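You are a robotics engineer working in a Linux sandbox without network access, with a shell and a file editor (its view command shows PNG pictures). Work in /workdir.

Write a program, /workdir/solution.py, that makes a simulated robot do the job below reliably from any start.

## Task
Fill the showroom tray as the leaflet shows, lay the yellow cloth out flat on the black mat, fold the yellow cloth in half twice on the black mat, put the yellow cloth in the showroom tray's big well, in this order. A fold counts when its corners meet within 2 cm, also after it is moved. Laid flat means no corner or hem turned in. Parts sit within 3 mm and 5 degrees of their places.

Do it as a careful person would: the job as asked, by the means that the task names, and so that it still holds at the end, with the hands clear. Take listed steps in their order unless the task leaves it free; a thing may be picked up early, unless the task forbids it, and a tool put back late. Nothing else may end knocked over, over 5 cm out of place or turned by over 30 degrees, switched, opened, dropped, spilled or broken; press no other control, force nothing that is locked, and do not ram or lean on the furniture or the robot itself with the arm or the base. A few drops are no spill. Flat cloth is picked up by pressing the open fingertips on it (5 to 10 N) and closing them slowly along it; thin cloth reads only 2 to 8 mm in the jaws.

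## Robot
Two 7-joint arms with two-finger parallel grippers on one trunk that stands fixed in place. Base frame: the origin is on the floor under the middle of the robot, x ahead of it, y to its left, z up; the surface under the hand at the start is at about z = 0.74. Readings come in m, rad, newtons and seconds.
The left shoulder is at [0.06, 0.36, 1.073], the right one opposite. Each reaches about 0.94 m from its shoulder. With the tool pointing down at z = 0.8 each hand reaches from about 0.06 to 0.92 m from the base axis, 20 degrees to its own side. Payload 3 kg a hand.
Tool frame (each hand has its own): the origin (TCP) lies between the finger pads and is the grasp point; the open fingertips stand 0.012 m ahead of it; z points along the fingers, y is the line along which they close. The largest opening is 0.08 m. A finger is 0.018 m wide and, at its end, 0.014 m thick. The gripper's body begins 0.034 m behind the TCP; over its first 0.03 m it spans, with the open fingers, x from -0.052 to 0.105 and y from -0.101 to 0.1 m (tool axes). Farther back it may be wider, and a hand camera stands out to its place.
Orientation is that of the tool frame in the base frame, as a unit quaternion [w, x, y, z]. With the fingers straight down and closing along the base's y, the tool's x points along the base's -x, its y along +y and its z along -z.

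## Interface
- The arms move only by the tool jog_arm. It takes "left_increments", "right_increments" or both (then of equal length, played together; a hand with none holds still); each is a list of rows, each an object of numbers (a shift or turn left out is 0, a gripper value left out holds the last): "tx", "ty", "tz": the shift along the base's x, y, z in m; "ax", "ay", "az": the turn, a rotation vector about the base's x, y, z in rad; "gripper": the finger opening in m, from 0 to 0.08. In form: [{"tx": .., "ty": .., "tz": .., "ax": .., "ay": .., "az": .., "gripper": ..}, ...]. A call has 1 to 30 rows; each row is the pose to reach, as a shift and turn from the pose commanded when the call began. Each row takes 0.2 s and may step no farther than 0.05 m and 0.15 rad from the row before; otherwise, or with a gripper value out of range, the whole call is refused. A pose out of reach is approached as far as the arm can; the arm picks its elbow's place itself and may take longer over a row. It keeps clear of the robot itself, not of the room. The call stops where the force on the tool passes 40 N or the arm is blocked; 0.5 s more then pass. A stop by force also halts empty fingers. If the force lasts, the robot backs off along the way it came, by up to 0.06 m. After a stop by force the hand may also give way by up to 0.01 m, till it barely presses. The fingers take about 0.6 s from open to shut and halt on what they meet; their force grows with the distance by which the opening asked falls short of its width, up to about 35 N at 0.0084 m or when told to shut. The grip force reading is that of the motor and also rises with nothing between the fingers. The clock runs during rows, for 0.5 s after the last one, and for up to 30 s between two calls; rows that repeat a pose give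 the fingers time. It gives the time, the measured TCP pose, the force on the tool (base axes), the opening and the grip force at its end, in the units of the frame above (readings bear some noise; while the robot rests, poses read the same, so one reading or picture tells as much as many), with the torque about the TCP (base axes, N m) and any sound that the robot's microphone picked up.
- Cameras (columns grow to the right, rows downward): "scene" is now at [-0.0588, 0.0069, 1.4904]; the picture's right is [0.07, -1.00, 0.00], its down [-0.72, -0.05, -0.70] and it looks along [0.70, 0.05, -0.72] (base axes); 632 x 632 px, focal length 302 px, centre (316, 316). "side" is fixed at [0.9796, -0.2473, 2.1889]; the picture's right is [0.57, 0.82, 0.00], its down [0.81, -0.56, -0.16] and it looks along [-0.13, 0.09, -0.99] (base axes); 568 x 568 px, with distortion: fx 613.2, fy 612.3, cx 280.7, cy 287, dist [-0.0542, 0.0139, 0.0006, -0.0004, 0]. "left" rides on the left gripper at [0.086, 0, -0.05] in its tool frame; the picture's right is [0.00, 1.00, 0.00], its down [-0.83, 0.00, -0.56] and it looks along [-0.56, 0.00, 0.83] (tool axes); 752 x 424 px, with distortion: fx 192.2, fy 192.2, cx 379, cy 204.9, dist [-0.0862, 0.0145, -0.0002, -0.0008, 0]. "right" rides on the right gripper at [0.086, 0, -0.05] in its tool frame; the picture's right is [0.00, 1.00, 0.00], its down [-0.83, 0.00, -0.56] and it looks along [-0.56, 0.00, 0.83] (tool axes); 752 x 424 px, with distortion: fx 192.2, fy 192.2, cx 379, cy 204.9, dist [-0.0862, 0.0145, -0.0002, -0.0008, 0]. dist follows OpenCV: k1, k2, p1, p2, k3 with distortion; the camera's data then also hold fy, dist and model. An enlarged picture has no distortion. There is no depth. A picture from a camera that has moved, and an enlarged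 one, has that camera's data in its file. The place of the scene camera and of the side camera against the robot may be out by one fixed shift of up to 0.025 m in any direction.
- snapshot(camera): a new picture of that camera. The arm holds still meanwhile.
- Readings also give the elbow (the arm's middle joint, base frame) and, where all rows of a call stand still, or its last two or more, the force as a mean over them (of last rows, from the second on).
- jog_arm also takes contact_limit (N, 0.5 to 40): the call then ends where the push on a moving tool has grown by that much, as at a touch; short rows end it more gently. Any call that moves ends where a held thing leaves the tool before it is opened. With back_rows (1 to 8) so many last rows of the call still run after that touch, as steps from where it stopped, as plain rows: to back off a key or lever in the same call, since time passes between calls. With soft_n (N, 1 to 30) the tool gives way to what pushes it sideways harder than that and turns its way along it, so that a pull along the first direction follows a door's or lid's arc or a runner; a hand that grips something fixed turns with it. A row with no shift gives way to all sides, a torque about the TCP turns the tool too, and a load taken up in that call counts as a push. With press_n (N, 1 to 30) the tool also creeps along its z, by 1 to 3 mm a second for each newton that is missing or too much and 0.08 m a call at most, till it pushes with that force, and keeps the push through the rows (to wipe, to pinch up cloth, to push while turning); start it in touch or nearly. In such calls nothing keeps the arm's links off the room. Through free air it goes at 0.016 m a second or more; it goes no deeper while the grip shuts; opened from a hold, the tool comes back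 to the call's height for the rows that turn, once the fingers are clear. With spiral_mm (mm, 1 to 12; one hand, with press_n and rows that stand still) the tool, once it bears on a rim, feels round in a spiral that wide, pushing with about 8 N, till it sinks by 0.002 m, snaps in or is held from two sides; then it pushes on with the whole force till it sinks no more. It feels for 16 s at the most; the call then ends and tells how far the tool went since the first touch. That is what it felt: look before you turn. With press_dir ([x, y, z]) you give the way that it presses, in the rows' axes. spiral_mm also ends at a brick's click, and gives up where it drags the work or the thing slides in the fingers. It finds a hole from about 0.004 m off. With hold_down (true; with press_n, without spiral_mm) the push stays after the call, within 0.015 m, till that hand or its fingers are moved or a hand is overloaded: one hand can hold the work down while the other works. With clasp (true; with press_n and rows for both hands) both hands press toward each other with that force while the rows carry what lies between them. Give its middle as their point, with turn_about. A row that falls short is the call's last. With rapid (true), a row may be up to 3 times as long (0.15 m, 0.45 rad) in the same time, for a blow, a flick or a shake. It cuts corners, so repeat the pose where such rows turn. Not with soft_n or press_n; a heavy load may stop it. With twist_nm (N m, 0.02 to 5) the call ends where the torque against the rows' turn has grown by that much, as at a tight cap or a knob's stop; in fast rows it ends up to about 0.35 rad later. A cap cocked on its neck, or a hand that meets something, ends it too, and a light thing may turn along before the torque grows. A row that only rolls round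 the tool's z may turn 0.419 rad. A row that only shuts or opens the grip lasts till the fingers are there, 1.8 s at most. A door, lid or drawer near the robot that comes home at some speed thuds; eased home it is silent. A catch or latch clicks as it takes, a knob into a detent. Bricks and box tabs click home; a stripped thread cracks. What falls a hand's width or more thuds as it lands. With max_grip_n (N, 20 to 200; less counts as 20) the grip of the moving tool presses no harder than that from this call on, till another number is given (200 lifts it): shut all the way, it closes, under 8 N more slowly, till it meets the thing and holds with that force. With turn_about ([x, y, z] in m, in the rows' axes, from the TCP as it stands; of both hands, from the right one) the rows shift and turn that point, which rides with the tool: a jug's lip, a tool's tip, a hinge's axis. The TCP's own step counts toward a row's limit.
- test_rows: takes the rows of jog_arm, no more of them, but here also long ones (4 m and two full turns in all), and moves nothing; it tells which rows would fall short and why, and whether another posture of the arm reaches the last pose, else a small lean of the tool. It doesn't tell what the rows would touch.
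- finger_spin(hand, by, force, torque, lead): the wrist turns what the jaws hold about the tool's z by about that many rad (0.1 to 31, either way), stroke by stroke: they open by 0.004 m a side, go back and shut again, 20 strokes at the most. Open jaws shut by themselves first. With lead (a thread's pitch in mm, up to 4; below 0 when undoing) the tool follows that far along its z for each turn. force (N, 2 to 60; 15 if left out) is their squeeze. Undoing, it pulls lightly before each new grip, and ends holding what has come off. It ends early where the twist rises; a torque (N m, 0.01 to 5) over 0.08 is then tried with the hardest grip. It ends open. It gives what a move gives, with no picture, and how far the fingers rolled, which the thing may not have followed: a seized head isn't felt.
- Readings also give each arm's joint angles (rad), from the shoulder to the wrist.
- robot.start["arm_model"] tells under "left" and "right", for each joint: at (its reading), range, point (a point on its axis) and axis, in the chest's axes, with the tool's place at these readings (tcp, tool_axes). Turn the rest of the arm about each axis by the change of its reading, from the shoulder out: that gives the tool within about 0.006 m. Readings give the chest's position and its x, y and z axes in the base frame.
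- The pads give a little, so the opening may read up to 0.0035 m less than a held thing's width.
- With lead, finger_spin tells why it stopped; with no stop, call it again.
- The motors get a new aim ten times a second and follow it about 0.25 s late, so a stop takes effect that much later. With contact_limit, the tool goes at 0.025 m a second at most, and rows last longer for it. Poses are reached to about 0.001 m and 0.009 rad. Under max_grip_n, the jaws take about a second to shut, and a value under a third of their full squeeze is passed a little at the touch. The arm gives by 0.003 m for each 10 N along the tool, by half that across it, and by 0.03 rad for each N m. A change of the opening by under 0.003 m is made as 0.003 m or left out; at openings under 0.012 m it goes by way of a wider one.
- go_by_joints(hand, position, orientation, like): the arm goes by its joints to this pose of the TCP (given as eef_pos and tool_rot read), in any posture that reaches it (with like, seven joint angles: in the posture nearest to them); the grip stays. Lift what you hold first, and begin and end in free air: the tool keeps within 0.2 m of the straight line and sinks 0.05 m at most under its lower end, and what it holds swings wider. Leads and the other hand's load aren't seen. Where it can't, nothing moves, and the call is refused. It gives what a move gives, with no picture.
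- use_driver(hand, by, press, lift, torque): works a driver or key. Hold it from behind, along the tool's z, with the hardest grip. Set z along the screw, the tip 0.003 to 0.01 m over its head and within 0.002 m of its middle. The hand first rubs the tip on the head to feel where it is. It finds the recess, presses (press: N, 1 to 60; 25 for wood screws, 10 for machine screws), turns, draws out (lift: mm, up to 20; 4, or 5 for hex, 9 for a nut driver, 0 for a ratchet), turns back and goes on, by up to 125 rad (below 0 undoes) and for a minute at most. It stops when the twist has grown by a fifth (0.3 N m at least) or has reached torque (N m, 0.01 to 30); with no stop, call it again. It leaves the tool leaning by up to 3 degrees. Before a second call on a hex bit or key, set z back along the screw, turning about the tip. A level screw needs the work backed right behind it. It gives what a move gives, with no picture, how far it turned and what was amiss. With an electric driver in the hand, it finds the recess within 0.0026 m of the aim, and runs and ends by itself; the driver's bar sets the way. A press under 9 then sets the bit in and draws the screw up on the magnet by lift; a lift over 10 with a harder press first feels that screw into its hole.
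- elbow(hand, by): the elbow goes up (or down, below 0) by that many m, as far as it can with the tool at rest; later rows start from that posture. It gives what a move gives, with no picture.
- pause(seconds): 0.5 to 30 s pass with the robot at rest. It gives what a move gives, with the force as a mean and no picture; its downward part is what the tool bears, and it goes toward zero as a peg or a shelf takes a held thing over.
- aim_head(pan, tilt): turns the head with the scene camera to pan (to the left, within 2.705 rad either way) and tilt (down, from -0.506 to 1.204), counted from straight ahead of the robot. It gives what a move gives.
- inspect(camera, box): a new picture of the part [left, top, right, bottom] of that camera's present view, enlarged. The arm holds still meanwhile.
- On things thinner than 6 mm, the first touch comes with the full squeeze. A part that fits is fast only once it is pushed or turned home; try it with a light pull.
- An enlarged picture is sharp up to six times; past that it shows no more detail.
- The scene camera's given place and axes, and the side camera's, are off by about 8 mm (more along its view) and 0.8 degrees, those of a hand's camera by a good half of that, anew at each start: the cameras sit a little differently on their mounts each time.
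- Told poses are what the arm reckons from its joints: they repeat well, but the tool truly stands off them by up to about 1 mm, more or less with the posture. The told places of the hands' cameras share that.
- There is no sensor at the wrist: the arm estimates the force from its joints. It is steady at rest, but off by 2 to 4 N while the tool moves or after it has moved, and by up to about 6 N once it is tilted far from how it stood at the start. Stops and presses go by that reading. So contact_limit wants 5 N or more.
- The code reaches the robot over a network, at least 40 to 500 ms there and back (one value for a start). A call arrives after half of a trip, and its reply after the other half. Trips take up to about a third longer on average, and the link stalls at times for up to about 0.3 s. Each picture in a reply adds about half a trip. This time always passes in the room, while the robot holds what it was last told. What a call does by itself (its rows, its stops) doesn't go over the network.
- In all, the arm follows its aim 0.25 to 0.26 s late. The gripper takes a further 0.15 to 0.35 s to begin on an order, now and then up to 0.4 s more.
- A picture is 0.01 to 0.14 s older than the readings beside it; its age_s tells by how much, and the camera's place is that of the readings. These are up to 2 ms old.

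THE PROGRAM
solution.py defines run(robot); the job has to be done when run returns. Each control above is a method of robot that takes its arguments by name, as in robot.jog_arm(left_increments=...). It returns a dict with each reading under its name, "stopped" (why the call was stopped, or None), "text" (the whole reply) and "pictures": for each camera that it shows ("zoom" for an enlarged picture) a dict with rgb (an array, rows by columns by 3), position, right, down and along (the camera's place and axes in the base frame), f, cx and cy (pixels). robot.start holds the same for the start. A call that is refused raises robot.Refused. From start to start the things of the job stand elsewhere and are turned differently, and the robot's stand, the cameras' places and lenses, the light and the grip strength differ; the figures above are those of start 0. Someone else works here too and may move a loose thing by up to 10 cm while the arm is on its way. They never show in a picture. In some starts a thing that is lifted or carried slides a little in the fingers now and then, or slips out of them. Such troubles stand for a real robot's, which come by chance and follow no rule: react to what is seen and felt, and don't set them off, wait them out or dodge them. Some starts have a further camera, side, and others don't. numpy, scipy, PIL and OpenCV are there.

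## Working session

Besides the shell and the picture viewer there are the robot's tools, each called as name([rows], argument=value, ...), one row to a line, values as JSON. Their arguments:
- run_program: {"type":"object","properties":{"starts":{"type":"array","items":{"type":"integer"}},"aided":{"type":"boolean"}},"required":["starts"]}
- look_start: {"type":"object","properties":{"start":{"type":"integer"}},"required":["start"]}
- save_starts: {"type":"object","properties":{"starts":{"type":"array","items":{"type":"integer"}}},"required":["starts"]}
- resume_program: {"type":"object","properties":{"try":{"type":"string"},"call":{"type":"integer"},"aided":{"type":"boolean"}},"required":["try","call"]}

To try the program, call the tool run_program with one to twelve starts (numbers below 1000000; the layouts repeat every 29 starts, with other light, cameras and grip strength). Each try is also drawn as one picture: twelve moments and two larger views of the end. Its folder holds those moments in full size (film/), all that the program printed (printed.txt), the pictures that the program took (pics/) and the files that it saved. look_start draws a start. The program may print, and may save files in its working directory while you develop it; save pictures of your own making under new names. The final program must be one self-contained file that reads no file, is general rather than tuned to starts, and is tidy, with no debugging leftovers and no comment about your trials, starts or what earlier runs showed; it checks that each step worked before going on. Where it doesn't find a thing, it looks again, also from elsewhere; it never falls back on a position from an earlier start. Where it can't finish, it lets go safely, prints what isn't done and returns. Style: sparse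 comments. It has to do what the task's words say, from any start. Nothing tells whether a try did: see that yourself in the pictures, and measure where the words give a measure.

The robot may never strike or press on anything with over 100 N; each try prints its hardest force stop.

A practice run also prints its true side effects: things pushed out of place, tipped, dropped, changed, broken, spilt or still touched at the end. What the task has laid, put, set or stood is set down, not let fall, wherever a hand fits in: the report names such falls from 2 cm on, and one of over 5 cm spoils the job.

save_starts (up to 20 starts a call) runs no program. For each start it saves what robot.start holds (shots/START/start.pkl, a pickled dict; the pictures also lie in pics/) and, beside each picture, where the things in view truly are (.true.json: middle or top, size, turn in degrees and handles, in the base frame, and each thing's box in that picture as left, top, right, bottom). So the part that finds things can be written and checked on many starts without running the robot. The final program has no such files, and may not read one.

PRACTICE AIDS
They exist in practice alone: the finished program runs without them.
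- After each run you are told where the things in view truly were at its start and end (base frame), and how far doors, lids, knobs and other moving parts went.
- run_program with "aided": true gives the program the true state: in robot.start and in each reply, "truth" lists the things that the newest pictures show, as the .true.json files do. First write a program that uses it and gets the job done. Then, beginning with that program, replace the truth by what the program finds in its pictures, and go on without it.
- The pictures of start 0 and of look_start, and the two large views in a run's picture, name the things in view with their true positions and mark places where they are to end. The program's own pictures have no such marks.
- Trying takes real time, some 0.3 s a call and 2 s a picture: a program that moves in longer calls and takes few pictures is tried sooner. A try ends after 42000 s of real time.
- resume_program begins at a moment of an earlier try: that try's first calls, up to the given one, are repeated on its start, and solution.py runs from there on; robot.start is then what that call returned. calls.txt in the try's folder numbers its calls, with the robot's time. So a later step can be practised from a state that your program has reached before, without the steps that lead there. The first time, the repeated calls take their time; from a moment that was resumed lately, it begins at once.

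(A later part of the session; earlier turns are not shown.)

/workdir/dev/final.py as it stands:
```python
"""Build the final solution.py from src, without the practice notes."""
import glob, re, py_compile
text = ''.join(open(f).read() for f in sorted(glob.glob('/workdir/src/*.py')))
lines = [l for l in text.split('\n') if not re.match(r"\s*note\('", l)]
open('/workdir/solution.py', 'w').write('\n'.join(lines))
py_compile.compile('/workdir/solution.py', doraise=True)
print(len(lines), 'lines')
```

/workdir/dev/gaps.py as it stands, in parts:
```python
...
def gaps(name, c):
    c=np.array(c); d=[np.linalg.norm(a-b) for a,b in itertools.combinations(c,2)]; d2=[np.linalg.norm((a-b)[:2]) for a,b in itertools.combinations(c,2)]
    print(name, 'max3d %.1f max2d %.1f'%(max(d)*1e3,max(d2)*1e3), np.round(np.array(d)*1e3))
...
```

```bash
cd /workdir; python3 dev/final.py && python3 dev/lint.py; cp solution.py dev/solution_126.py; rm -rf dev/src_126; cp -r src dev/src_126; diff dev/solution_122.py solution.py
```

```text
2415 lines
173         self.rig.note(reply)
189         self.note(robot.start)
194     def note(self, reply):
204         return self.note(self.robot.jog_arm(**{f'{a.name}_increments': r for a, r in rows.items()}, **options))
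207         self.note(self.robot.pause(seconds=seconds))
213                 self.note(self.robot.elbow(hand=arm.name, by=0.25))
2413         print(f"Not done: {'; '.join(left)} ({trouble})")
2414 lines; longest 139
1050c1050,1058
<     def survey(self, wanted, near=()):
---
>     def locate(self, wanted, near=()):
>         """Find these parts; one that moves between two pictures takes a new survey."""
>         for _ in range(3):
>             wanted = self.survey(wanted, near)
>             if not wanted:
>                 return
>         raise Trouble('not found: ' + ', '.join(str(Thing(kind, colour, UP)) for kind, colour in wanted))
> 
>     def survey(self, wanted, near):
1436,1438c1444
<         missing = room.survey([(part.kind, part.colour) for part in parts], [part.pos[:2] for part in parts])
<         if missing:
<             raise Trouble('not found: ' + ', '.join(str(Thing(kind, colour, UP)) for kind, colour in missing))
---
>         room.locate([(part.kind, part.colour) for part in parts], [part.pos[:2] for part in parts])
2070c2076,2077
<         if choice is None or len(self.areas) > 1 and max(self.areas[-2:] + [cloth.area]) < 0.5 * SIDE ** 2:
---
>         heaped = max(self.areas[-2:] + [cloth.area]) < (0.43 if len(self.areas) < 5 else 0.5) * SIDE ** 2
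>         if choice is None or heaped and len(self.areas) > 1:
2244a2252,2263
>     def dress(self, cloth, k, shift):
>         """Stroke the packet's upper layers out by this shift, toward its corner k."""
>         arm, spot = cloth.arm, cloth.corners[k] - shift + 0.03 * unit(cloth.middle - cloth.corners[k])
>         for pitch, turn in itertools.product((0, 0.2, 0.4), (-1, 1, 0, 2)):
>             pose = self.toe(arm, spot, heading(shift) + turn * QUARTER, [pitch])
>             poses = {arm: None if pose is None else raised(pose, cloth.z + 0.004 - self.surface)}
>             if self.fits(poses):
>                 if self.approach(poses, 0) and self.land(poses, 4):
>                     self.rub(arm, shift)
>                 self.rise([arm], 0.06)
>                 return
> 
2281,2282c2300,2301
<     def corners_meet(self, cloth, k, limit):
<         """Whether a slanting look at the packet's corner k shows the top layer's corner close to those under it."""
---
>     def shortfall(self, cloth, k):
>         """By how much and which way the top layer falls short of the packet's corner k, in a slanting look."""
2286c2305
<             return False
---
>             return SIDE * out
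2289,2290c2308,2323
<         gap = max(((rim - top) @ along(heading(out) + turn)).max() for turn in np.linspace(-0.6, 0.6, 7))
<         return gap < limit + 0.0015 * self.packets
---
>         gap = max((way * ((rim - top) @ way).max() for way in map(along, heading(out) + np.linspace(-0.6, 0.6, 7))), key=norm)
>         return gap
> 
>     def corners_meet(self, cloth, k, slack):
>         """Whether the layers end together at the packet's corner k, if need be after a stroke or two.
> 
>         The slack is how far a top corner seems to fall short there just by standing up.
>         """
>         gaps = [self.shortfall(cloth, k)]
>         while norm(gaps[-1]) > slack + 0.0075 and len(gaps) < 3:
>             self.dress(cloth, k, min(norm(gaps[-1]) - slack, 0.015) * unit(gaps[-1]))
>             cloth = self.look()
>             gaps.append(self.shortfall(cloth, k))
>         # A stroke takes the hidden layers along only half as far as the top one.
>         gain = min(max(map(norm, gaps)) - norm(gaps[-1]), 0.015 * (len(gaps) - 1))
>         return norm(gaps[-1]) + gain / 2 < slack + 0.0135 + 0.0015 * self.packets
2303c2336
<                 if self.in_well(cloth) and self.corners_meet(cloth, 2, 0.0185):
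---
>                 if self.in_well(cloth) and self.corners_meet(cloth, 2, 0.005):
2305c2338
<                 self.folded = self.folded or self.on_mat(cloth) and self.corners_meet(cloth, 0, 0.024)
---
>                 self.folded = self.folded or self.on_mat(cloth) and self.corners_meet(cloth, 0, 0.0105)
2350,2352c2383
<     missing = room.survey(STOCK)
<     if missing:
<         raise Trouble('not all parts were found')
---
>     room.locate(STOCK)
```

run_program(starts=[240,241,252,253,254,255,256,257,258,259,260,261])

```text
start 240: the program ran to its end; ended at 1886 s after 850 calls; force stops 0; side effects: none; picture: runs/126_start240/film.png
truly, at the start (base frame, m): small cleaner bottle middle [0.724, -0.179, 0.78], turned 157.0 degrees; round watch charger middle [0.813, -0.094, 0.746], turned -17.0 degrees; green watch head middle [0.745, -0.253, 0.745], turned -81.0 degrees; green strap pack middle [0.585, -0.066, 0.772], turned -159.0 degrees; round watch charger middle [0.824, -0.174, 0.746], turned 167.0 degrees; purple watch head middle [0.735, -0.107, 0.745], turned 72.0 degrees; purple strap pack middle [0.552, -0.17, 0.772], turned 172.0 degrees; round watch charger middle [0.779, -0.034, 0.746], turned 32.0 degrees; orange watch head middle [0.553, -0.239, 0.745], turned 109.0 degrees; orange strap pack middle [0.525, -0.041, 0.772], turned 93.0 degrees; round watch charger middle [0.625, -0.157, 0.746], turned 159.0 degrees; red watch head middle [0.644, -0.247, 0.745], turned -153.0 degrees; red strap pack middle [0.696, -0.013, 0.772], turned 151.0 degrees; yellow cloth middle [0.673, 0.205, 0.76], its own corners [[0.641, 0.293, 0.743], [0.652, 0.21, 0.743], [0.705, 0.072, 0.743], [0.593, 0.205, 0.753]], 28%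 lying open; black mat top [0.73, 0.19, 0.742], turned -90.0 degrees; showroom tray's big well top [0.638, -0.385, 0.748], turned -90.0 degrees
truly, at the end (base frame, m): small cleaner bottle middle [0.848, -0.525, 0.788], turned 157.0 degrees; round watch charger middle [0.848, -0.375, 0.754], turned -62.0 degrees; green watch head middle [0.771, -0.332, 0.753], turned -90.0 degrees; green strap pack middle [0.574, -0.52, 0.78], turned -90.0 degrees; round watch charger middle [0.848, -0.325, 0.754], turned 167.0 degrees; purple watch head middle [0.771, -0.395, 0.753], turned -90.0 degrees; purple strap pack middle [0.619, -0.52, 0.78], turned 90.0 degrees; round watch charger middle [0.848, -0.475, 0.754], turned -133.0 degrees; orange watch head middle [0.77, -0.457, 0.753], turned -90.0 degrees; orange strap pack middle [0.663, -0.52, 0.78], turned 90.0 degrees; round watch charger middle [0.848, -0.426, 0.754], turned -52.0 degrees; red watch head middle [0.77, -0.518, 0.753], turned -89.0 degrees; red strap pack middle [0.707, -0.521, 0.78], turned 90.0 degrees; yellow cloth middle [0.643, -0.389, 0.753], its own corners [[0.701, -0.316, 0.754], [0.7, -0.322, 0.759], [0.7, -0.321, 0.749], [0.701, -0.322, 0.751]], 26% lying open; black mat top [0.73, 0.19, 0.742], turned -90.0 degrees; showroom tray's big well top [0.638, -0.385, 0.748], turned -90.0 degrees

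start 241: the program ran to its end; ended at 1093 s after 539 calls; force stops 0; side effects: none; picture: runs/126_start241/film.png
truly, at the start (base frame, m): small cleaner bottle middle [0.73, -0.048, 0.78], turned -48.0 degrees; round watch charger middle [0.648, -0.053, 0.746], turned 93.0 degrees; green watch head middle [0.708, -0.19, 0.745], turned -86.0 degrees; green strap pack middle [0.847, -0.052, 0.772], turned -18.0 degrees; round watch charger middle [0.608, -0.191, 0.746], turned 22.0 degrees; purple watch head middle [0.811, -0.186, 0.745], turned 3.0 degrees; purple strap pack middle [0.695, 0.028, 0.772], turned -106.0 degrees; round watch charger middle [0.636, -0.11, 0.746], turned 170.0 degrees; orange watch head middle [0.758, -0.118, 0.745], turned -154.0 degrees; orange strap pack middle [0.759, -0.207, 0.772], turned -94.0 degrees; round watch charger middle [0.572, -0.1, 0.746], turned 0.0 degrees; red watch head middle [0.854, -0.114, 0.745], turned 129.0 degrees; red strap pack middle [0.594, 0.017, 0.772], turned -64.0 degrees; yellow cloth middle [0.724, 0.243, 0.76], its own corners [[0.724, 0.34, 0.743], [0.71, 0.249, 0.743], [0.711, 0.106, 0.743], [0.654, 0.266, 0.744]], 28% lying open; black mat top [0.73, 0.24, 0.742], turned -90.0 degrees; showroom tray's big well top [0.638, -0.335, 0.748], turned -90.0 degrees
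truly, at the end (base frame, m): small cleaner bottle middle [0.847, -0.475, 0.788], turned -49.0 degrees; round watch charger middle [0.848, -0.424, 0.754], turned 3.0 degrees; green watch head middle [0.77, -0.281, 0.753], turned -90.0 degrees; green strap pack middle [0.574, -0.47, 0.78], turned 90.0 degrees; round watch charger middle [0.848, -0.275, 0.754], turned 22.0 degrees; purple watch head middle [0.771, -0.343, 0.753], turned -89.0 degrees; purple strap pack middle [0.618, -0.47, 0.78], turned -90.0 degrees; round watch charger middle [0.848, -0.375, 0.754], turned -84.0 degrees; orange watch head middle [0.77, -0.406, 0.753], turned -90.0 degrees; orange strap pack middle [0.662, -0.47, 0.78], turned -90.0 degrees; round watch charger middle [0.848, -0.325, 0.754], turned 30.0 degrees; red watch head middle [0.77, -0.468, 0.753], turned -90.0 degrees; red strap pack middle [0.706, -0.47, 0.78], turned -90.0 degrees; yellow cloth middle [0.646, -0.337, 0.755], its own corners [[0.705, -0.264, 0.749], [0.702, -0.27, 0.754], [0.704, -0.267, 0.756], [0.701, -0.274, 0.749]], 24% lying open; black mat top [0.73, 0.24, 0.742], turned -90.0 degrees; showroom tray's big well top [0.638, -0.335, 0.748], turned -90.0 degrees

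start 252: the program ran to its end; ended at 6833 s after 2889 calls; force stops 0; side effects: none; picture: runs/126_start252/film.png
truly, at the start (base frame, m): small cleaner bottle middle [0.598, 0.01, 0.78], turned -155.0 degrees; round watch charger middle [0.768, 0.085, 0.746], turned -138.0 degrees; green watch head middle [0.703, -0.141, 0.745], turned -83.0 degrees; green strap pack middle [0.654, 0.029, 0.772], turned -132.0 degrees; round watch charger middle [0.858, -0.157, 0.746], turned -86.0 degrees; purple watch head middle [0.834, -0.031, 0.745], turned 91.0 degrees; purple strap pack middle [0.711, 0.017, 0.772], turned -56.0 degrees; round watch charger middle [0.768, -0.138, 0.746], turned -101.0 degrees; orange watch head middle [0.544, -0.14, 0.745], turned 128.0 degrees; orange strap pack middle [0.638, -0.068, 0.772], turned -26.0 degrees; round watch charger middle [0.718, -0.067, 0.746], turned 160.0 degrees; red watch head middle [0.635, -0.155, 0.745], turned -91.0 degrees; red strap pack middle [0.551, -0.065, 0.772], turned 56.0 degrees; yellow cloth middle [0.68, 0.281, 0.759], its own corners [[0.649, 0.38, 0.743], [0.652, 0.3, 0.745], [0.694, 0.147, 0.743], [0.603, 0.269, 0.747]], 27% lying open; black mat top [0.73, 0.29, 0.742], turned -90.0 degrees; showroom tray's big well top [0.638, -0.285, 0.748], turned -90.0 degrees
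truly, at the end (base frame, m): small cleaner bottle middle [0.848, -0.424, 0.788], turned -155.0 degrees; round watch charger middle [0.848, -0.374, 0.754], turned 147.0 degrees; green watch head middle [0.771, -0.232, 0.753], turned -90.0 degrees; green strap pack middle [0.573, -0.42, 0.78], turned -90.0 degrees; round watch charger middle [0.848, -0.324, 0.754], turned -101.0 degrees; purple watch head middle [0.77, -0.293, 0.753], turned -90.0 degrees; purple strap pack middle [0.618, -0.42, 0.78], turned -90.0 degrees; round watch charger middle [0.847, -0.225, 0.754], turned -101.0 degrees; orange watch head middle [0.77, -0.355, 0.753], turned -90.0 degrees; orange strap pack middle [0.662, -0.419, 0.78], turned -90.0 degrees; round watch charger middle [0.848, -0.274, 0.754], turned -20.0 degrees; red watch head middle [0.771, -0.418, 0.753], turned -90.0 degrees; red strap pack middle [0.707, -0.42, 0.78], turned 90.0 degrees; yellow cloth middle [0.719, 0.029, 0.744], its own corners [[0.639, -0.095, 0.752], [0.646, 0.167, 0.748], [0.677, 0.17, 0.743], [0.699, -0.079, 0.742]], 53% lying open; black mat top [0.73, 0.29, 0.742], turned -90.0 degrees; showroom tray's big well top [0.638, -0.285, 0.748], turned -90.0 degrees
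Not done: lay the cloth flat, fold it twice and put it in the big well (the cloth would not come right)

start 253: the program ran to its end; ended at 1035 s after 503 calls; force stops 0; side effects: none; picture: runs/126_start253/film.png
truly, at the start (base frame, m): small cleaner bottle middle [0.742, -0.017, 0.78], turned 33.0 degrees; round watch charger middle [0.571, -0.168, 0.746], turned -113.0 degrees; green watch head middle [0.761, -0.086, 0.745], turned -78.0 degrees; green strap pack middle [0.816, -0.079, 0.772], turned -71.0 degrees; round watch charger middle [0.767, 0.041, 0.746], turned -17.0 degrees; purple watch head middle [0.664, -0.057, 0.745], turned 109.0 degrees; purple strap pack middle [0.62, 0.008, 0.772], turned -17.0 degrees; round watch charger middle [0.636, -0.16, 0.746], turned -120.0 degrees; orange watch head middle [0.827, -0.192, 0.745], turned -23.0 degrees; orange strap pack middle [0.907, -0.106, 0.772], turned 129.0 degrees; round watch charger middle [0.865, -0.001, 0.746], turned -57.0 degrees; red watch head middle [0.598, -0.077, 0.745], turned 132.0 degrees; red strap pack middle [0.542, 0.002, 0.772], turned -85.0 degrees; yellow cloth middle [0.678, 0.229, 0.76], its own corners [[0.709, 0.329, 0.743], [0.675, 0.242, 0.743], [0.61, 0.116, 0.743], [0.606, 0.24, 0.743]], 23% lying open; black mat top [0.73, 0.24, 0.742], turned -90.0 degrees; showroom tray's big well top [0.638, -0.335, 0.748], turned -90.0 degrees
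truly, at the end (base frame, m): small cleaner bottle middle [0.848, -0.474, 0.788], turned 33.0 degrees; round watch charger middle [0.848, -0.325, 0.754], turned -113.0 degrees; green watch head middle [0.77, -0.282, 0.753], turned -90.0 degrees; green strap pack middle [0.575, -0.47, 0.78], turned -90.0 degrees; round watch charger middle [0.848, -0.374, 0.754], turned -62.0 degrees; purple watch head middle [0.771, -0.343, 0.753], turned -90.0 degrees; purple strap pack middle [0.618, -0.469, 0.78], turned -90.0 degrees; round watch charger middle [0.849, -0.275, 0.754], turned -120.0 degrees; orange watch head middle [0.77, -0.406, 0.753], turned -90.0 degrees; orange strap pack middle [0.662, -0.469, 0.78], turned 90.0 degrees; round watch charger middle [0.848, -0.425, 0.754], turned -116.0 degrees; red watch head middle [0.77, -0.468, 0.753], turned -90.0 degrees; red strap pack middle [0.706, -0.47, 0.78], turned -90.0 degrees; yellow cloth middle [0.643, -0.345, 0.756], its own corners [[0.691, -0.27, 0.749], [0.7, -0.277, 0.749], [0.702, -0.278, 0.751], [0.697, -0.284, 0.751]], 24% lying open; black mat top [0.73, 0.24, 0.742], turned -90.0 degrees; showroom tray's big well top [0.638, -0.335, 0.748], turned -90.0 degrees

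start 254: the program ran to its end; ended at 999 s after 547 calls; force stops 0; side effects: none; picture: runs/126_start254/film.png
truly, at the start (base frame, m): small cleaner bottle middle [0.666, 0.041, 0.78], turned -139.0 degrees; round watch charger middle [0.658, -0.027, 0.746], turned -67.0 degrees; green watch head middle [0.725, -0.191, 0.745], turned -82.0 degrees; green strap pack middle [0.531, 0.086, 0.773], turned 43.0 degrees; round watch charger middle [0.655, -0.112, 0.746], turned 177.0 degrees; purple watch head middle [0.84, -0.003, 0.745], turned -85.0 degrees; purple strap pack middle [0.74, -0.036, 0.772], turned 12.0 degrees; round watch charger middle [0.771, 0.038, 0.746], turned 48.0 degrees; orange watch head middle [0.607, -0.168, 0.745], turned 177.0 degrees; orange strap pack middle [0.562, -0.091, 0.772], turned 5.0 degrees; round watch charger middle [0.803, -0.153, 0.746], turned 164.0 degrees; red watch head middle [0.79, -0.093, 0.745], turned 156.0 degrees; red strap pack middle [0.548, -0.003, 0.772], turned 29.0 degrees; yellow cloth middle [0.697, 0.241, 0.76], its own corners [[0.687, 0.341, 0.743], [0.678, 0.256, 0.745], [0.68, 0.109, 0.743], [0.628, 0.239, 0.744]], 26% lying open; black mat top [0.73, 0.24, 0.742], turned -90.0 degrees; showroom tray's big well top [0.638, -0.335, 0.748], turned -90.0 degrees
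truly, at the end (base frame, m): small cleaner bottle middle [0.847, -0.475, 0.788], turned -139.0 degrees; round watch charger middle [0.848, -0.425, 0.754], turned 49.0 degrees; green watch head middle [0.77, -0.282, 0.753], turned -90.0 degrees; green strap pack middle [0.574, -0.469, 0.78], turned 90.0 degrees; round watch charger middle [0.848, -0.325, 0.754], turned 146.0 degrees; purple watch head middle [0.771, -0.343, 0.753], turned -90.0 degrees; purple strap pack middle [0.618, -0.47, 0.78], turned -90.0 degrees; round watch charger middle [0.848, -0.375, 0.754], turned 6.0 degrees; orange watch head middle [0.77, -0.406, 0.753], turned -90.0 degrees; orange strap pack middle [0.662, -0.47, 0.78], turned 90.0 degrees; round watch charger middle [0.848, -0.275, 0.754], turned 164.0 degrees; red watch head middle [0.77, -0.468, 0.753], turned -89.0 degrees; red strap pack middle [0.706, -0.47, 0.78], turned 90.0 degrees; yellow cloth middle [0.646, -0.354, 0.757], its own corners [[0.695, -0.283, 0.751], [0.694, -0.286, 0.758], [0.691, -0.283, 0.758], [0.698, -0.285, 0.752]], 21% lying open; black mat top [0.73, 0.24, 0.742], turned -90.0 degrees; showroom tray's big well top [0.638, -0.335, 0.748], turned -90.0 degrees

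start 255: the program ran to its end; ended at 1245 s after 531 calls; force stops 0; side effects: none; picture: runs/126_start255/film.png
truly, at the start (base frame, m): small cleaner bottle middle [0.686, 0.108, 0.78], turned -72.0 degrees; round watch charger middle [0.819, 0.111, 0.746], turned -140.0 degrees; green watch head middle [0.72, -0.054, 0.745], turned -83.0 degrees; green strap pack middle [0.791, -0.029, 0.772], turned -110.0 degrees; round watch charger middle [0.589, -0.007, 0.746], turned -142.0 degrees; purple watch head middle [0.548, 0.068, 0.745], turned 46.0 degrees; purple strap pack middle [0.792, -0.101, 0.772], turned 18.0 degrees; round watch charger middle [0.548, 0.131, 0.746], turned -107.0 degrees; orange watch head middle [0.571, -0.089, 0.745], turned -85.0 degrees; orange strap pack middle [0.619, 0.083, 0.772], turned -1.0 degrees; round watch charger middle [0.748, 0.125, 0.746], turned 36.0 degrees; red watch head middle [0.648, -0.025, 0.745], turned 5.0 degrees; red strap pack middle [0.722, 0.029, 0.772], turned 134.0 degrees; yellow cloth middle [0.789, 0.355, 0.759], its own corners [[0.801, 0.447, 0.743], [0.78, 0.359, 0.743], [0.737, 0.233, 0.743], [0.715, 0.386, 0.748]], 29% lying open; black mat top [0.73, 0.34, 0.742], turned -90.0 degrees; showroom tray's big well top [0.638, -0.235, 0.748], turned -90.0 degrees
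truly, at the end (base frame, m): small cleaner bottle middle [0.847, -0.374, 0.788], turned -72.0 degrees; round watch charger middle [0.848, -0.274, 0.754], turned 175.0 degrees; green watch head middle [0.77, -0.182, 0.753], turned -90.0 degrees; green strap pack middle [0.574, -0.37, 0.78], turned -90.0 degrees; round watch charger middle [0.848, -0.225, 0.754], turned 158.0 degrees; purple watch head middle [0.77, -0.243, 0.753], turned -90.0 degrees; purple strap pack middle [0.618, -0.37, 0.78], turned 90.0 degrees; round watch charger middle [0.848, -0.174, 0.754], turned -62.0 degrees; orange watch head middle [0.77, -0.306, 0.753], turned -90.0 degrees; orange strap pack middle [0.662, -0.371, 0.78], turned -90.0 degrees; round watch charger middle [0.849, -0.325, 0.754], turned -144.0 degrees; red watch head middle [0.77, -0.367, 0.753], turned -90.0 degrees; red strap pack middle [0.706, -0.37, 0.78], turned 90.0 degrees; yellow cloth middle [0.639, -0.239, 0.754], its own corners [[0.703, -0.171, 0.749], [0.697, -0.174, 0.752], [0.701, -0.174, 0.755], [0.707, -0.182, 0.749]], 26% lying open; black mat top [0.73, 0.34, 0.742], turned -90.0 degrees; showroom tray's big well top [0.638, -0.235, 0.748], turned -90.0 degrees

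start 256: the program ran to its end; ended at 1412 s after 711 calls; force stops 0; side effects: none; picture: runs/126_start256/film.png
truly, at the start (base frame, m): small cleaner bottle middle [0.65, -0.111, 0.78], turned 95.0 degrees; round watch charger middle [0.565, -0.222, 0.746], turned -15.0 degrees; green watch head middle [0.702, -0.288, 0.745], turned -81.0 degrees; green strap pack middle [0.747, -0.106, 0.772], turned -67.0 degrees; round watch charger middle [0.633, -0.275, 0.746], turned 111.0 degrees; purple watch head middle [0.849, -0.292, 0.745], turned -18.0 degrees; purple strap pack middle [0.891, -0.178, 0.772], turned -47.0 degrees; round watch charger middle [0.663, -0.19, 0.746], turned -28.0 degrees; orange watch head middle [0.56, -0.282, 0.745], turned -69.0 degrees; orange strap pack middle [0.767, -0.277, 0.772], turned 92.0 degrees; round watch charger middle [0.827, -0.146, 0.746], turned 34.0 degrees; red watch head middle [0.597, -0.058, 0.747], turned 113.0 degrees; red strap pack middle [0.593, -0.115, 0.772], turned 167.0 degrees; yellow cloth middle [0.781, 0.123, 0.76], its own corners [[0.769, 0.218, 0.743], [0.765, 0.137, 0.743], [0.765, 0.001, 0.743], [0.709, 0.136, 0.746]], 28% lying open; black mat top [0.73, 0.14, 0.742], turned -90.0 degrees; showroom tray's big well top [0.638, -0.435, 0.748], turned -90.0 degrees
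truly, at the end (base frame, m): small cleaner bottle middle [0.847, -0.575, 0.788], turned 96.0 degrees; round watch charger middle [0.847, -0.425, 0.754], turned 30.0 degrees; green watch head middle [0.77, -0.382, 0.753], turned -90.0 degrees; green strap pack middle [0.574, -0.57, 0.78], turned -90.0 degrees; round watch charger middle [0.848, -0.375, 0.754], turned 111.0 degrees; purple watch head middle [0.77, -0.444, 0.753], turned -89.0 degrees; purple strap pack middle [0.618, -0.57, 0.78], turned -90.0 degrees; round watch charger middle [0.848, -0.476, 0.754], turned -29.0 degrees; orange watch head middle [0.77, -0.506, 0.753], turned -90.0 degrees; orange strap pack middle [0.662, -0.57, 0.78], turned 90.0 degrees; round watch charger middle [0.849, -0.525, 0.754], turned 18.0 degrees; red watch head middle [0.77, -0.568, 0.753], turned -90.0 degrees; red strap pack middle [0.705, -0.57, 0.78], turned 90.0 degrees; yellow cloth middle [0.652, -0.438, 0.755], its own corners [[0.704, -0.371, 0.749], [0.7, -0.367, 0.752], [0.693, -0.368, 0.758], [0.703, -0.374, 0.756]], 23% lying open; black mat top [0.73, 0.14, 0.742], turned -90.0 degrees; showroom tray's big well top [0.638, -0.435, 0.748], turned -90.0 degrees

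start 257: the program ran to its end; ended at 2253 s after 986 calls; force stops 0; side effects: none; picture: runs/126_start257/film.png
truly, at the start (base frame, m): small cleaner bottle middle [0.7, -0.139, 0.78], turned -57.0 degrees; round watch charger middle [0.719, -0.221, 0.746], turned -172.0 degrees; green watch head middle [0.711, -0.277, 0.745], turned -95.0 degrees; green strap pack middle [0.725, -0.078, 0.772], turned 103.0 degrees; round watch charger middle [0.537, -0.004, 0.748], turned 60.0 degrees; purple watch head middle [0.797, -0.142, 0.745], turned 11.0 degrees; purple strap pack middle [0.798, -0.236, 0.772], turned -89.0 degrees; round watch charger middle [0.656, -0.08, 0.746], turned -99.0 degrees; orange watch head middle [0.641, -0.168, 0.745], turned 11.0 degrees; orange strap pack middle [0.593, -0.121, 0.772], turned -97.0 degrees; round watch charger middle [0.864, -0.276, 0.746], turned -86.0 degrees; red watch head middle [0.534, -0.091, 0.745], turned 121.0 degrees; red strap pack middle [0.627, -0.306, 0.772], turned 40.0 degrees; yellow cloth middle [0.773, 0.19, 0.761], its own corners [[0.734, 0.28, 0.743], [0.747, 0.196, 0.743], [0.785, 0.069, 0.743], [0.702, 0.177, 0.755]], 26% lying open; black mat top [0.73, 0.14, 0.742], turned -90.0 degrees; showroom tray's big well top [0.638, -0.435, 0.748], turned -90.0 degrees
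truly, at the end (base frame, m): small cleaner bottle middle [0.847, -0.575, 0.788], turned -61.0 degrees; round watch charger middle [0.848, -0.475, 0.754], turned -38.0 degrees; green watch head middle [0.77, -0.382, 0.753], turned -90.0 degrees; green strap pack middle [0.574, -0.57, 0.78], turned -90.0 degrees; round watch charger middle [0.849, -0.375, 0.754], turned 62.0 degrees; purple watch head middle [0.77, -0.443, 0.753], turned -90.0 degrees; purple strap pack middle [0.618, -0.571, 0.78], turned -90.0 degrees; round watch charger middle [0.847, -0.526, 0.754], turned -145.0 degrees; orange watch head middle [0.771, -0.505, 0.753], turned -90.0 degrees; orange strap pack middle [0.661, -0.569, 0.78], turned -90.0 degrees; round watch charger middle [0.848, -0.425, 0.754], turned -131.0 degrees; red watch head middle [0.77, -0.568, 0.753], turned -90.0 degrees; red strap pack middle [0.706, -0.571, 0.78], turned 90.0 degrees; yellow cloth middle [0.642, -0.43, 0.755], its own corners [[0.71, -0.367, 0.749], [0.706, -0.372, 0.76], [0.701, -0.371, 0.749], [0.703, -0.373, 0.75]], 25% lying open; black mat top [0.73, 0.14, 0.742], turned -90.0 degrees; showroom tray's big well top [0.638, -0.435, 0.748], turned -90.0 degrees

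start 258: the program ran to its end; ended at 410 s after 235 calls; force stops 0; side effects: none; picture: runs/126_start258/film.png
truly, at the start (base frame, m): small cleaner bottle middle [0.701, -0.055, 0.78], turned -106.0 degrees; round watch charger middle [0.576, -0.064, 0.746], turned -27.0 degrees; green watch head middle [0.777, -0.202, 0.745], turned -88.0 degrees; green strap pack middle [0.755, -0.131, 0.772], turned -57.0 degrees; round watch charger middle [0.569, 0.005, 0.746], turned 102.0 degrees; purple watch head middle [0.867, -0.16, 0.745], turned -2.0 degrees; purple strap pack middle [0.899, -0.082, 0.772], turned 169.0 degrees; round watch charger middle [0.708, 0.016, 0.746], turned -165.0 degrees; orange watch head middle [0.562, -0.191, 0.745], turned -78.0 degrees; orange strap pack middle [0.636, -0.083, 0.772], turned 155.0 degrees; round watch charger middle [0.757, -0.045, 0.746], turned -7.0 degrees; red watch head middle [0.684, -0.18, 0.745], turned -173.0 degrees; red strap pack middle [0.649, 0.01, 0.772], turned -20.0 degrees; yellow cloth middle [0.659, 0.226, 0.76], its own corners [[0.687, 0.312, 0.743], [0.657, 0.231, 0.743], [0.578, 0.117, 0.743], [0.585, 0.206, 0.771]], 22% lying open; black mat top [0.73, 0.24, 0.742], turned -90.0 degrees; showroom tray's big well top [0.638, -0.335, 0.748], turned -90.0 degrees
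truly, at the end (base frame, m): small cleaner bottle middle [0.583, -0.39, 0.788], turned -106.0 degrees; round watch charger middle [0.847, -0.324, 0.754], turned -56.0 degrees; green watch head middle [0.77, -0.282, 0.753], turned -91.0 degrees; green strap pack middle [0.583, -0.28, 0.78], turned -60.0 degrees; round watch charger middle [0.848, -0.275, 0.754], turned 102.0 degrees; purple watch head middle [0.96, -0.185, 0.745], turned -4.0 degrees; purple strap pack middle [0.638, -0.28, 0.78], turned 60.0 degrees; round watch charger middle [0.848, -0.375, 0.754], turned -165.0 degrees; orange watch head middle [0.77, -0.406, 0.753], turned -90.0 degrees; orange strap pack middle [0.583, -0.335, 0.78], turned 150.0 degrees; round watch charger middle [0.848, -0.425, 0.754], turned -7.0 degrees; red watch head middle [0.77, -0.468, 0.753], turned -91.0 degrees; red strap pack middle [0.639, -0.335, 0.78], turned -30.0 degrees; yellow cloth middle [0.659, 0.226, 0.76], its own corners [[0.687, 0.312, 0.743], [0.657, 0.231, 0.743], [0.578, 0.117, 0.743], [0.585, 0.206, 0.771]], 22% lying open; black mat top [0.73, 0.24, 0.742], turned -90.0 degrees; showroom tray's big well top [0.638, -0.335, 0.748], turned -90.0 degrees
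Not done: fill the showroom tray; lay the cloth flat, fold it twice and put it in the big well (no way to get at the purple watch head)

start 259: the program ran to its end; ended at 2732 s after 1286 calls; force stops 0; side effects: none; picture: runs/126_start259/film.png
truly, at the start (base frame, m): small cleaner bottle middle [0.622, -0.062, 0.78], turned -131.0 degrees; round watch charger middle [0.571, -0.149, 0.746], turned -74.0 degrees; green watch head middle [0.717, -0.229, 0.745], turned -80.0 degrees; green strap pack middle [0.635, -0.139, 0.772], turned -131.0 degrees; round watch charger middle [0.556, -0.245, 0.746], turned 37.0 degrees; purple watch head middle [0.776, -0.231, 0.745], turned -90.0 degrees; purple strap pack middle [0.701, -0.113, 0.772], turned 24.0 degrees; round watch charger middle [0.545, -0.06, 0.746], turned -168.0 degrees; orange watch head middle [0.74, -0.039, 0.745], turned -77.0 degrees; orange strap pack middle [0.834, -0.064, 0.772], turned -169.0 degrees; round watch charger middle [0.845, -0.24, 0.746], turned -46.0 degrees; red watch head middle [0.759, -0.12, 0.745], turned 16.0 degrees; red strap pack middle [0.855, -0.145, 0.772], turned -58.0 degrees; yellow cloth middle [0.756, 0.193, 0.759], its own corners [[0.755, 0.293, 0.743], [0.739, 0.207, 0.744], [0.722, 0.073, 0.743], [0.679, 0.226, 0.748]], 29% lying open; black mat top [0.73, 0.19, 0.742], turned -90.0 degrees; showroom tray's big well top [0.638, -0.385, 0.748], turned -90.0 degrees
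truly, at the end (base frame, m): small cleaner bottle middle [0.848, -0.525, 0.788], turned -131.0 degrees; round watch charger middle [0.848, -0.475, 0.754], turned -135.0 degrees; green watch head middle [0.771, -0.332, 0.753], turned -90.0 degrees; green strap pack middle [0.574, -0.521, 0.78], turned -90.0 degrees; round watch charger middle [0.848, -0.375, 0.754], turned 37.0 degrees; purple watch head middle [0.771, -0.394, 0.753], turned -90.0 degrees; purple strap pack middle [0.618, -0.52, 0.78], turned 90.0 degrees; round watch charger middle [0.848, -0.326, 0.754], turned -168.0 degrees; orange watch head middle [0.77, -0.457, 0.753], turned -90.0 degrees; orange strap pack middle [0.662, -0.52, 0.78], turned -90.0 degrees; round watch charger middle [0.848, -0.425, 0.754], turned -106.0 degrees; red watch head middle [0.77, -0.518, 0.753], turned -90.0 degrees; red strap pack middle [0.706, -0.521, 0.78], turned -90.0 degrees; yellow cloth middle [0.636, -0.396, 0.753], its own corners [[0.693, -0.329, 0.751], [0.692, -0.33, 0.752], [0.696, -0.323, 0.749], [0.699, -0.324, 0.749]], 25% lying open; black mat top [0.73, 0.19, 0.742], turned -90.0 degrees; showroom tray's big well top [0.638, -0.385, 0.748], turned -90.0 degrees

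start 260: the program ran to its end; ended at 1265 s after 598 calls; force stops 0; side effects: none; picture: runs/126_start260/film.png
truly, at the start (base frame, m): small cleaner bottle middle [0.849, -0.009, 0.78], turned -65.0 degrees; round watch charger middle [0.699, -0.033, 0.746], turned -97.0 degrees; green watch head middle [0.722, -0.158, 0.745], turned -82.0 degrees; green strap pack middle [0.56, -0.077, 0.772], turned 112.0 degrees; round watch charger middle [0.669, 0.031, 0.746], turned 46.0 degrees; purple watch head middle [0.861, -0.133, 0.745], turned 51.0 degrees; purple strap pack middle [0.763, 0.022, 0.772], turned 109.0 degrees; round watch charger middle [0.661, -0.2, 0.746], turned 35.0 degrees; orange watch head middle [0.585, -0.196, 0.745], turned 136.0 degrees; orange strap pack middle [0.594, 0.005, 0.772], turned -8.0 degrees; round watch charger middle [0.637, -0.066, 0.746], turned -178.0 degrees; red watch head middle [0.783, -0.053, 0.745], turned 91.0 degrees; red strap pack middle [0.758, -0.107, 0.772], turned -10.0 degrees; yellow cloth middle [0.769, 0.234, 0.758], its own corners [[0.742, 0.334, 0.743], [0.755, 0.248, 0.744], [0.766, 0.098, 0.743], [0.69, 0.224, 0.744]], 30% lying open; black mat top [0.73, 0.24, 0.742], turned -90.0 degrees; showroom tray's big well top [0.638, -0.335, 0.748], turned -90.0 degrees
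truly, at the end (base frame, m): small cleaner bottle middle [0.848, -0.475, 0.788], turned -125.0 degrees; round watch charger middle [0.848, -0.325, 0.754], turned -128.0 degrees; green watch head middle [0.77, -0.281, 0.753], turned -89.0 degrees; green strap pack middle [0.574, -0.471, 0.78], turned 90.0 degrees; round watch charger middle [0.848, -0.426, 0.754], turned 4.0 degrees; purple watch head middle [0.77, -0.344, 0.753], turned -90.0 degrees; purple strap pack middle [0.618, -0.47, 0.78], turned 90.0 degrees; round watch charger middle [0.848, -0.275, 0.754], turned 35.0 degrees; orange watch head middle [0.77, -0.407, 0.753], turned -90.0 degrees; orange strap pack middle [0.662, -0.471, 0.78], turned 89.0 degrees; round watch charger middle [0.848, -0.375, 0.754], turned -29.0 degrees; red watch head middle [0.77, -0.467, 0.753], turned -90.0 degrees; red strap pack middle [0.706, -0.471, 0.78], turned -90.0 degrees; yellow cloth middle [0.64, -0.339, 0.752], its own corners [[0.71, -0.28, 0.749], [0.711, -0.281, 0.749], [0.702, -0.276, 0.751], [0.703, -0.276, 0.752]], 26% lying open; black mat top [0.73, 0.24, 0.742], turned -90.0 degrees; showroom tray's big well top [0.638, -0.335, 0.748], turned -90.0 degrees

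start 261: the program ran to its end; ended at 1348 s after 812 calls; force stops 0; side effects: none; picture: runs/126_start261/film.png
truly, at the start (base frame, m): small cleaner bottle middle [0.645, -0.198, 0.78], turned -129.0 degrees; round watch charger middle [0.862, -0.05, 0.746], turned 97.0 degrees; green watch head middle [0.747, -0.205, 0.745], turned -100.0 degrees; green strap pack middle [0.697, 0.03, 0.772], turned -19.0 degrees; round watch charger middle [0.663, -0.105, 0.746], turned -9.0 degrees; purple watch head middle [0.725, -0.14, 0.745], turned -1.0 degrees; purple strap pack middle [0.719, -0.044, 0.772], turned -171.0 degrees; round watch charger middle [0.812, 0.021, 0.746], turned 145.0 degrees; orange watch head middle [0.568, -0.189, 0.745], turned -154.0 degrees; orange strap pack middle [0.785, -0.127, 0.772], turned -156.0 degrees; round watch charger middle [0.634, -0.016, 0.746], turned -162.0 degrees; red watch head middle [0.561, -0.063, 0.745], turned 131.0 degrees; red strap pack middle [0.787, -0.056, 0.772], turned -68.0 degrees; yellow cloth middle [0.757, 0.263, 0.759], its own corners [[0.731, 0.367, 0.743], [0.724, 0.287, 0.743], [0.747, 0.14, 0.743], [0.69, 0.222, 0.756]], 25% lying open; black mat top [0.73, 0.24, 0.742], turned -90.0 degrees; showroom tray's big well top [0.638, -0.335, 0.748], turned -90.0 degrees
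truly, at the end (base frame, m): small cleaner bottle middle [0.847, -0.475, 0.788], turned -129.0 degrees; round watch charger middle [0.848, -0.425, 0.754], turned 6.0 degrees; green watch head middle [0.77, -0.282, 0.753], turned -91.0 degrees; green strap pack middle [0.574, -0.469, 0.78], turned -90.0 degrees; round watch charger middle [0.848, -0.326, 0.754], turned 95.0 degrees; purple watch head middle [0.77, -0.344, 0.753], turned -90.0 degrees; purple strap pack middle [0.618, -0.47, 0.78], turned -90.0 degrees; round watch charger middle [0.847, -0.375, 0.754], turned 85.0 degrees; orange watch head middle [0.771, -0.406, 0.753], turned -90.0 degrees; orange strap pack middle [0.662, -0.469, 0.78], turned -90.0 degrees; round watch charger middle [0.848, -0.275, 0.754], turned -162.0 degrees; red watch head middle [0.771, -0.468, 0.753], turned -90.0 degrees; red strap pack middle [0.706, -0.47, 0.78], turned -90.0 degrees; yellow cloth middle [0.644, -0.345, 0.753], its own corners [[0.699, -0.272, 0.75], [0.698, -0.274, 0.749], [0.7, -0.275, 0.754], [0.697, -0.277, 0.753]], 25% lying open; black mat top [0.73, 0.24, 0.742], turned -90.0 degrees; showroom tray's big well top [0.638, -0.335, 0.748], turned -90.0 degrees
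```

```bash
cd /workdir; python3 - <<'E'
import sys; sys.path.insert(0,'dev')
from gaps import gaps
for n,c in {240:[[0.701, -0.316, 0.754], [0.7, -0.322, 0.759], [0.7, -0.321, 0.749], [0.701, -0.322, 0.751]],
241:[[0.705, -0.264, 0.749], [0.702, -0.27, 0.754], [0.704, -0.267, 0.756], [0.701, -0.274, 0.749]],
253:[[0.691, -0.27, 0.749], [0.7, -0.277, 0.749], [0.702, -0.278, 0.751], [0.697, -0.284, 0.751]],
254:[[0.695, -0.283, 0.751], [0.694, -0.286, 0.758], [0.691, -0.283, 0.758], [0.698, -0.285, 0.752]],
255:[[0.703, -0.171, 0.749], [0.697, -0.174, 0.752], [0.701, -0.174, 0.755], [0.707, -0.182, 0.749]],
256:[[0.704, -0.371, 0.749], [0.7, -0.367, 0.752], [0.693, -0.368, 0.758], [0.703, -0.374, 0.756]],
257:[[0.71, -0.367, 0.749], [0.706, -0.372, 0.76], [0.701, -0.371, 0.749], [0.703, -0.373, 0.75]],
259:[[0.693, -0.329, 0.751], [0.692, -0.33, 0.752], [0.696, -0.323, 0.749], [0.699, -0.324, 0.749]],
260:[[0.71, -0.28, 0.749], [0.711, -0.281, 0.749], [0.702, -0.276, 0.751], [0.703, -0.276, 0.752]],
261:[[0.699, -0.272, 0.75], [0.698, -0.274, 0.749], [0.7, -0.275, 0.754], [0.697, -0.277, 0.753]]}.items(): gaps(n,c)
E
ls runs/126_start252 runs/126_start258; ls runs/126_start252/pics | wc -l; ls runs/126_start258/pics | tail; cat dev/stages.py; df -h /workdir | tail -1
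```

```text
240 max3d 10.0 max2d 6.1 [ 8.  7.  7. 10.  8.  2.]
241 max3d 10.8 max2d 10.8 [ 8.  8. 11.  4.  6. 10.]
253 max3d 15.4 max2d 15.2 [11. 14. 15.  3.  8.  8.]
254 max3d 9.4 max2d 7.3 [8. 8. 4. 4. 7. 9.]
255 max3d 13.2 max2d 12.8 [ 7.  7. 12.  5. 13. 12.]
256 max3d 14.5 max2d 11.7 [ 6. 15.  8.  9.  9. 12.]
257 max3d 12.7 max2d 9.8 [13. 10.  9. 12. 10.  3.]
259 max3d 9.7 max2d 9.2 [ 2.  7.  8.  9. 10.  3.]
260 max3d 10.5 max2d 10.3 [ 1.  9.  9. 10. 10.  1.]
261 max3d 6.2 max2d 5.4 [2. 5. 6. 5. 5. 4.]
runs/126_start252:
calls.txt
film
film.png
pics
printed.txt
solution.py

runs/126_start258:
calls.txt
film
film.png
pics
printed.txt
solution.py
624
258_zoom.json
258_zoom.png
261_right.json
261_right.png
262_zoom.json
262_zoom.png
267_zoom.json
267_zoom.png
273_zoom.json
273_zoom.png
"""Top views of the last flat state, the packet on the mat and the packet in the well, for unaided runs."""
import sys, glob, json, numpy as np, cv2
def top(png, mid, z, half, cell):
    d=json.load(open(png[:-4]+'.json')); d=d.get('camera',d) if isinstance(d.get('camera'),dict) else d
    im=cv2.imread(png); n=int(2*half/cell)
    xs=mid[0]+half-np.arange(n)*cell; ys=mid[1]+half-np.arange(n)*cell
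    P=np.stack(np.broadcast_arrays(xs[:,None],ys[None,:],z),-1)-np.array(d['position'])
    q=P@np.array([d['right'],d['down'],d['along']]).T
    u=q[...,0]/q[...,2]*d['f']+d['cx']; v=q[...,1]/q[...,2]*d.get('fy',d['f'])+d['cy']
    return cv2.remap(im,u.astype(np.float32),v.astype(np.float32),cv2.INTER_LINEAR), d
def yellow(im):
    h=cv2.cvtColor(im,cv2.COLOR_BGR2HSV); return (h[...,0]>17)&(h[...,0]<35)&(h[...,1]>110)&(h[...,2]>60)
def looks(run):
    out=[]
    for png in sorted(glob.glob(run+'/pics/*_zoom.png'),key=lambda p:int(p.split('/')[-1].split('_')[0])):
        d=json.load(open(png[:-4]+'.json'))
        if abs(d['position'][2]-1.092)>0.006 or d['along'][2]>-0.8: continue
        mid=np.array(d['position'][:2])+[0.08,0]
        im,_=top(png,mid,0.746,0.35,0.004); m=yellow(im)
        if m.sum()*0.004**2<0.006: continue
        r,c=np.nonzero(m); out.append((png,np.array([mid[0]+0.35-r.mean()*0.004,mid[1]+0.35-c.mean()*0.004]),m.sum()*0.004**2/0.27**2))
    return out
if __name__=='__main__':
    tiles=[]
    for run in sys.argv[2:]:
        L=looks(run); k=max(i for i,l in enumerate(L) if l[2]>0.95)
        print(run,len(L),[(l[0].split('/')[-1][:-9],round(l[2],2)) for l in L[max(k-1,0):]])
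        a=top(L[k][0],L[k][1],0.746,0.19,0.001)[0]
        b=np.vstack([top(L[j][0],L[j][1],0.748,0.095,0.001)[0] for j in (k+1,-1)])
        t=np.hstack([a,b]); cv2.putText(t,run.split('start')[-1],(4,16),0,0.6,(0,0,255),2); tiles.append(t)
    while len(tiles)%3: tiles.append(0*tiles[0])
    cv2.imwrite(sys.argv[1],np.vstack([np.hstack(tiles[i:i+3]) for i in range(0,len(tiles),3)]))
/dev/vda        252G   17G   65G  21% /
```

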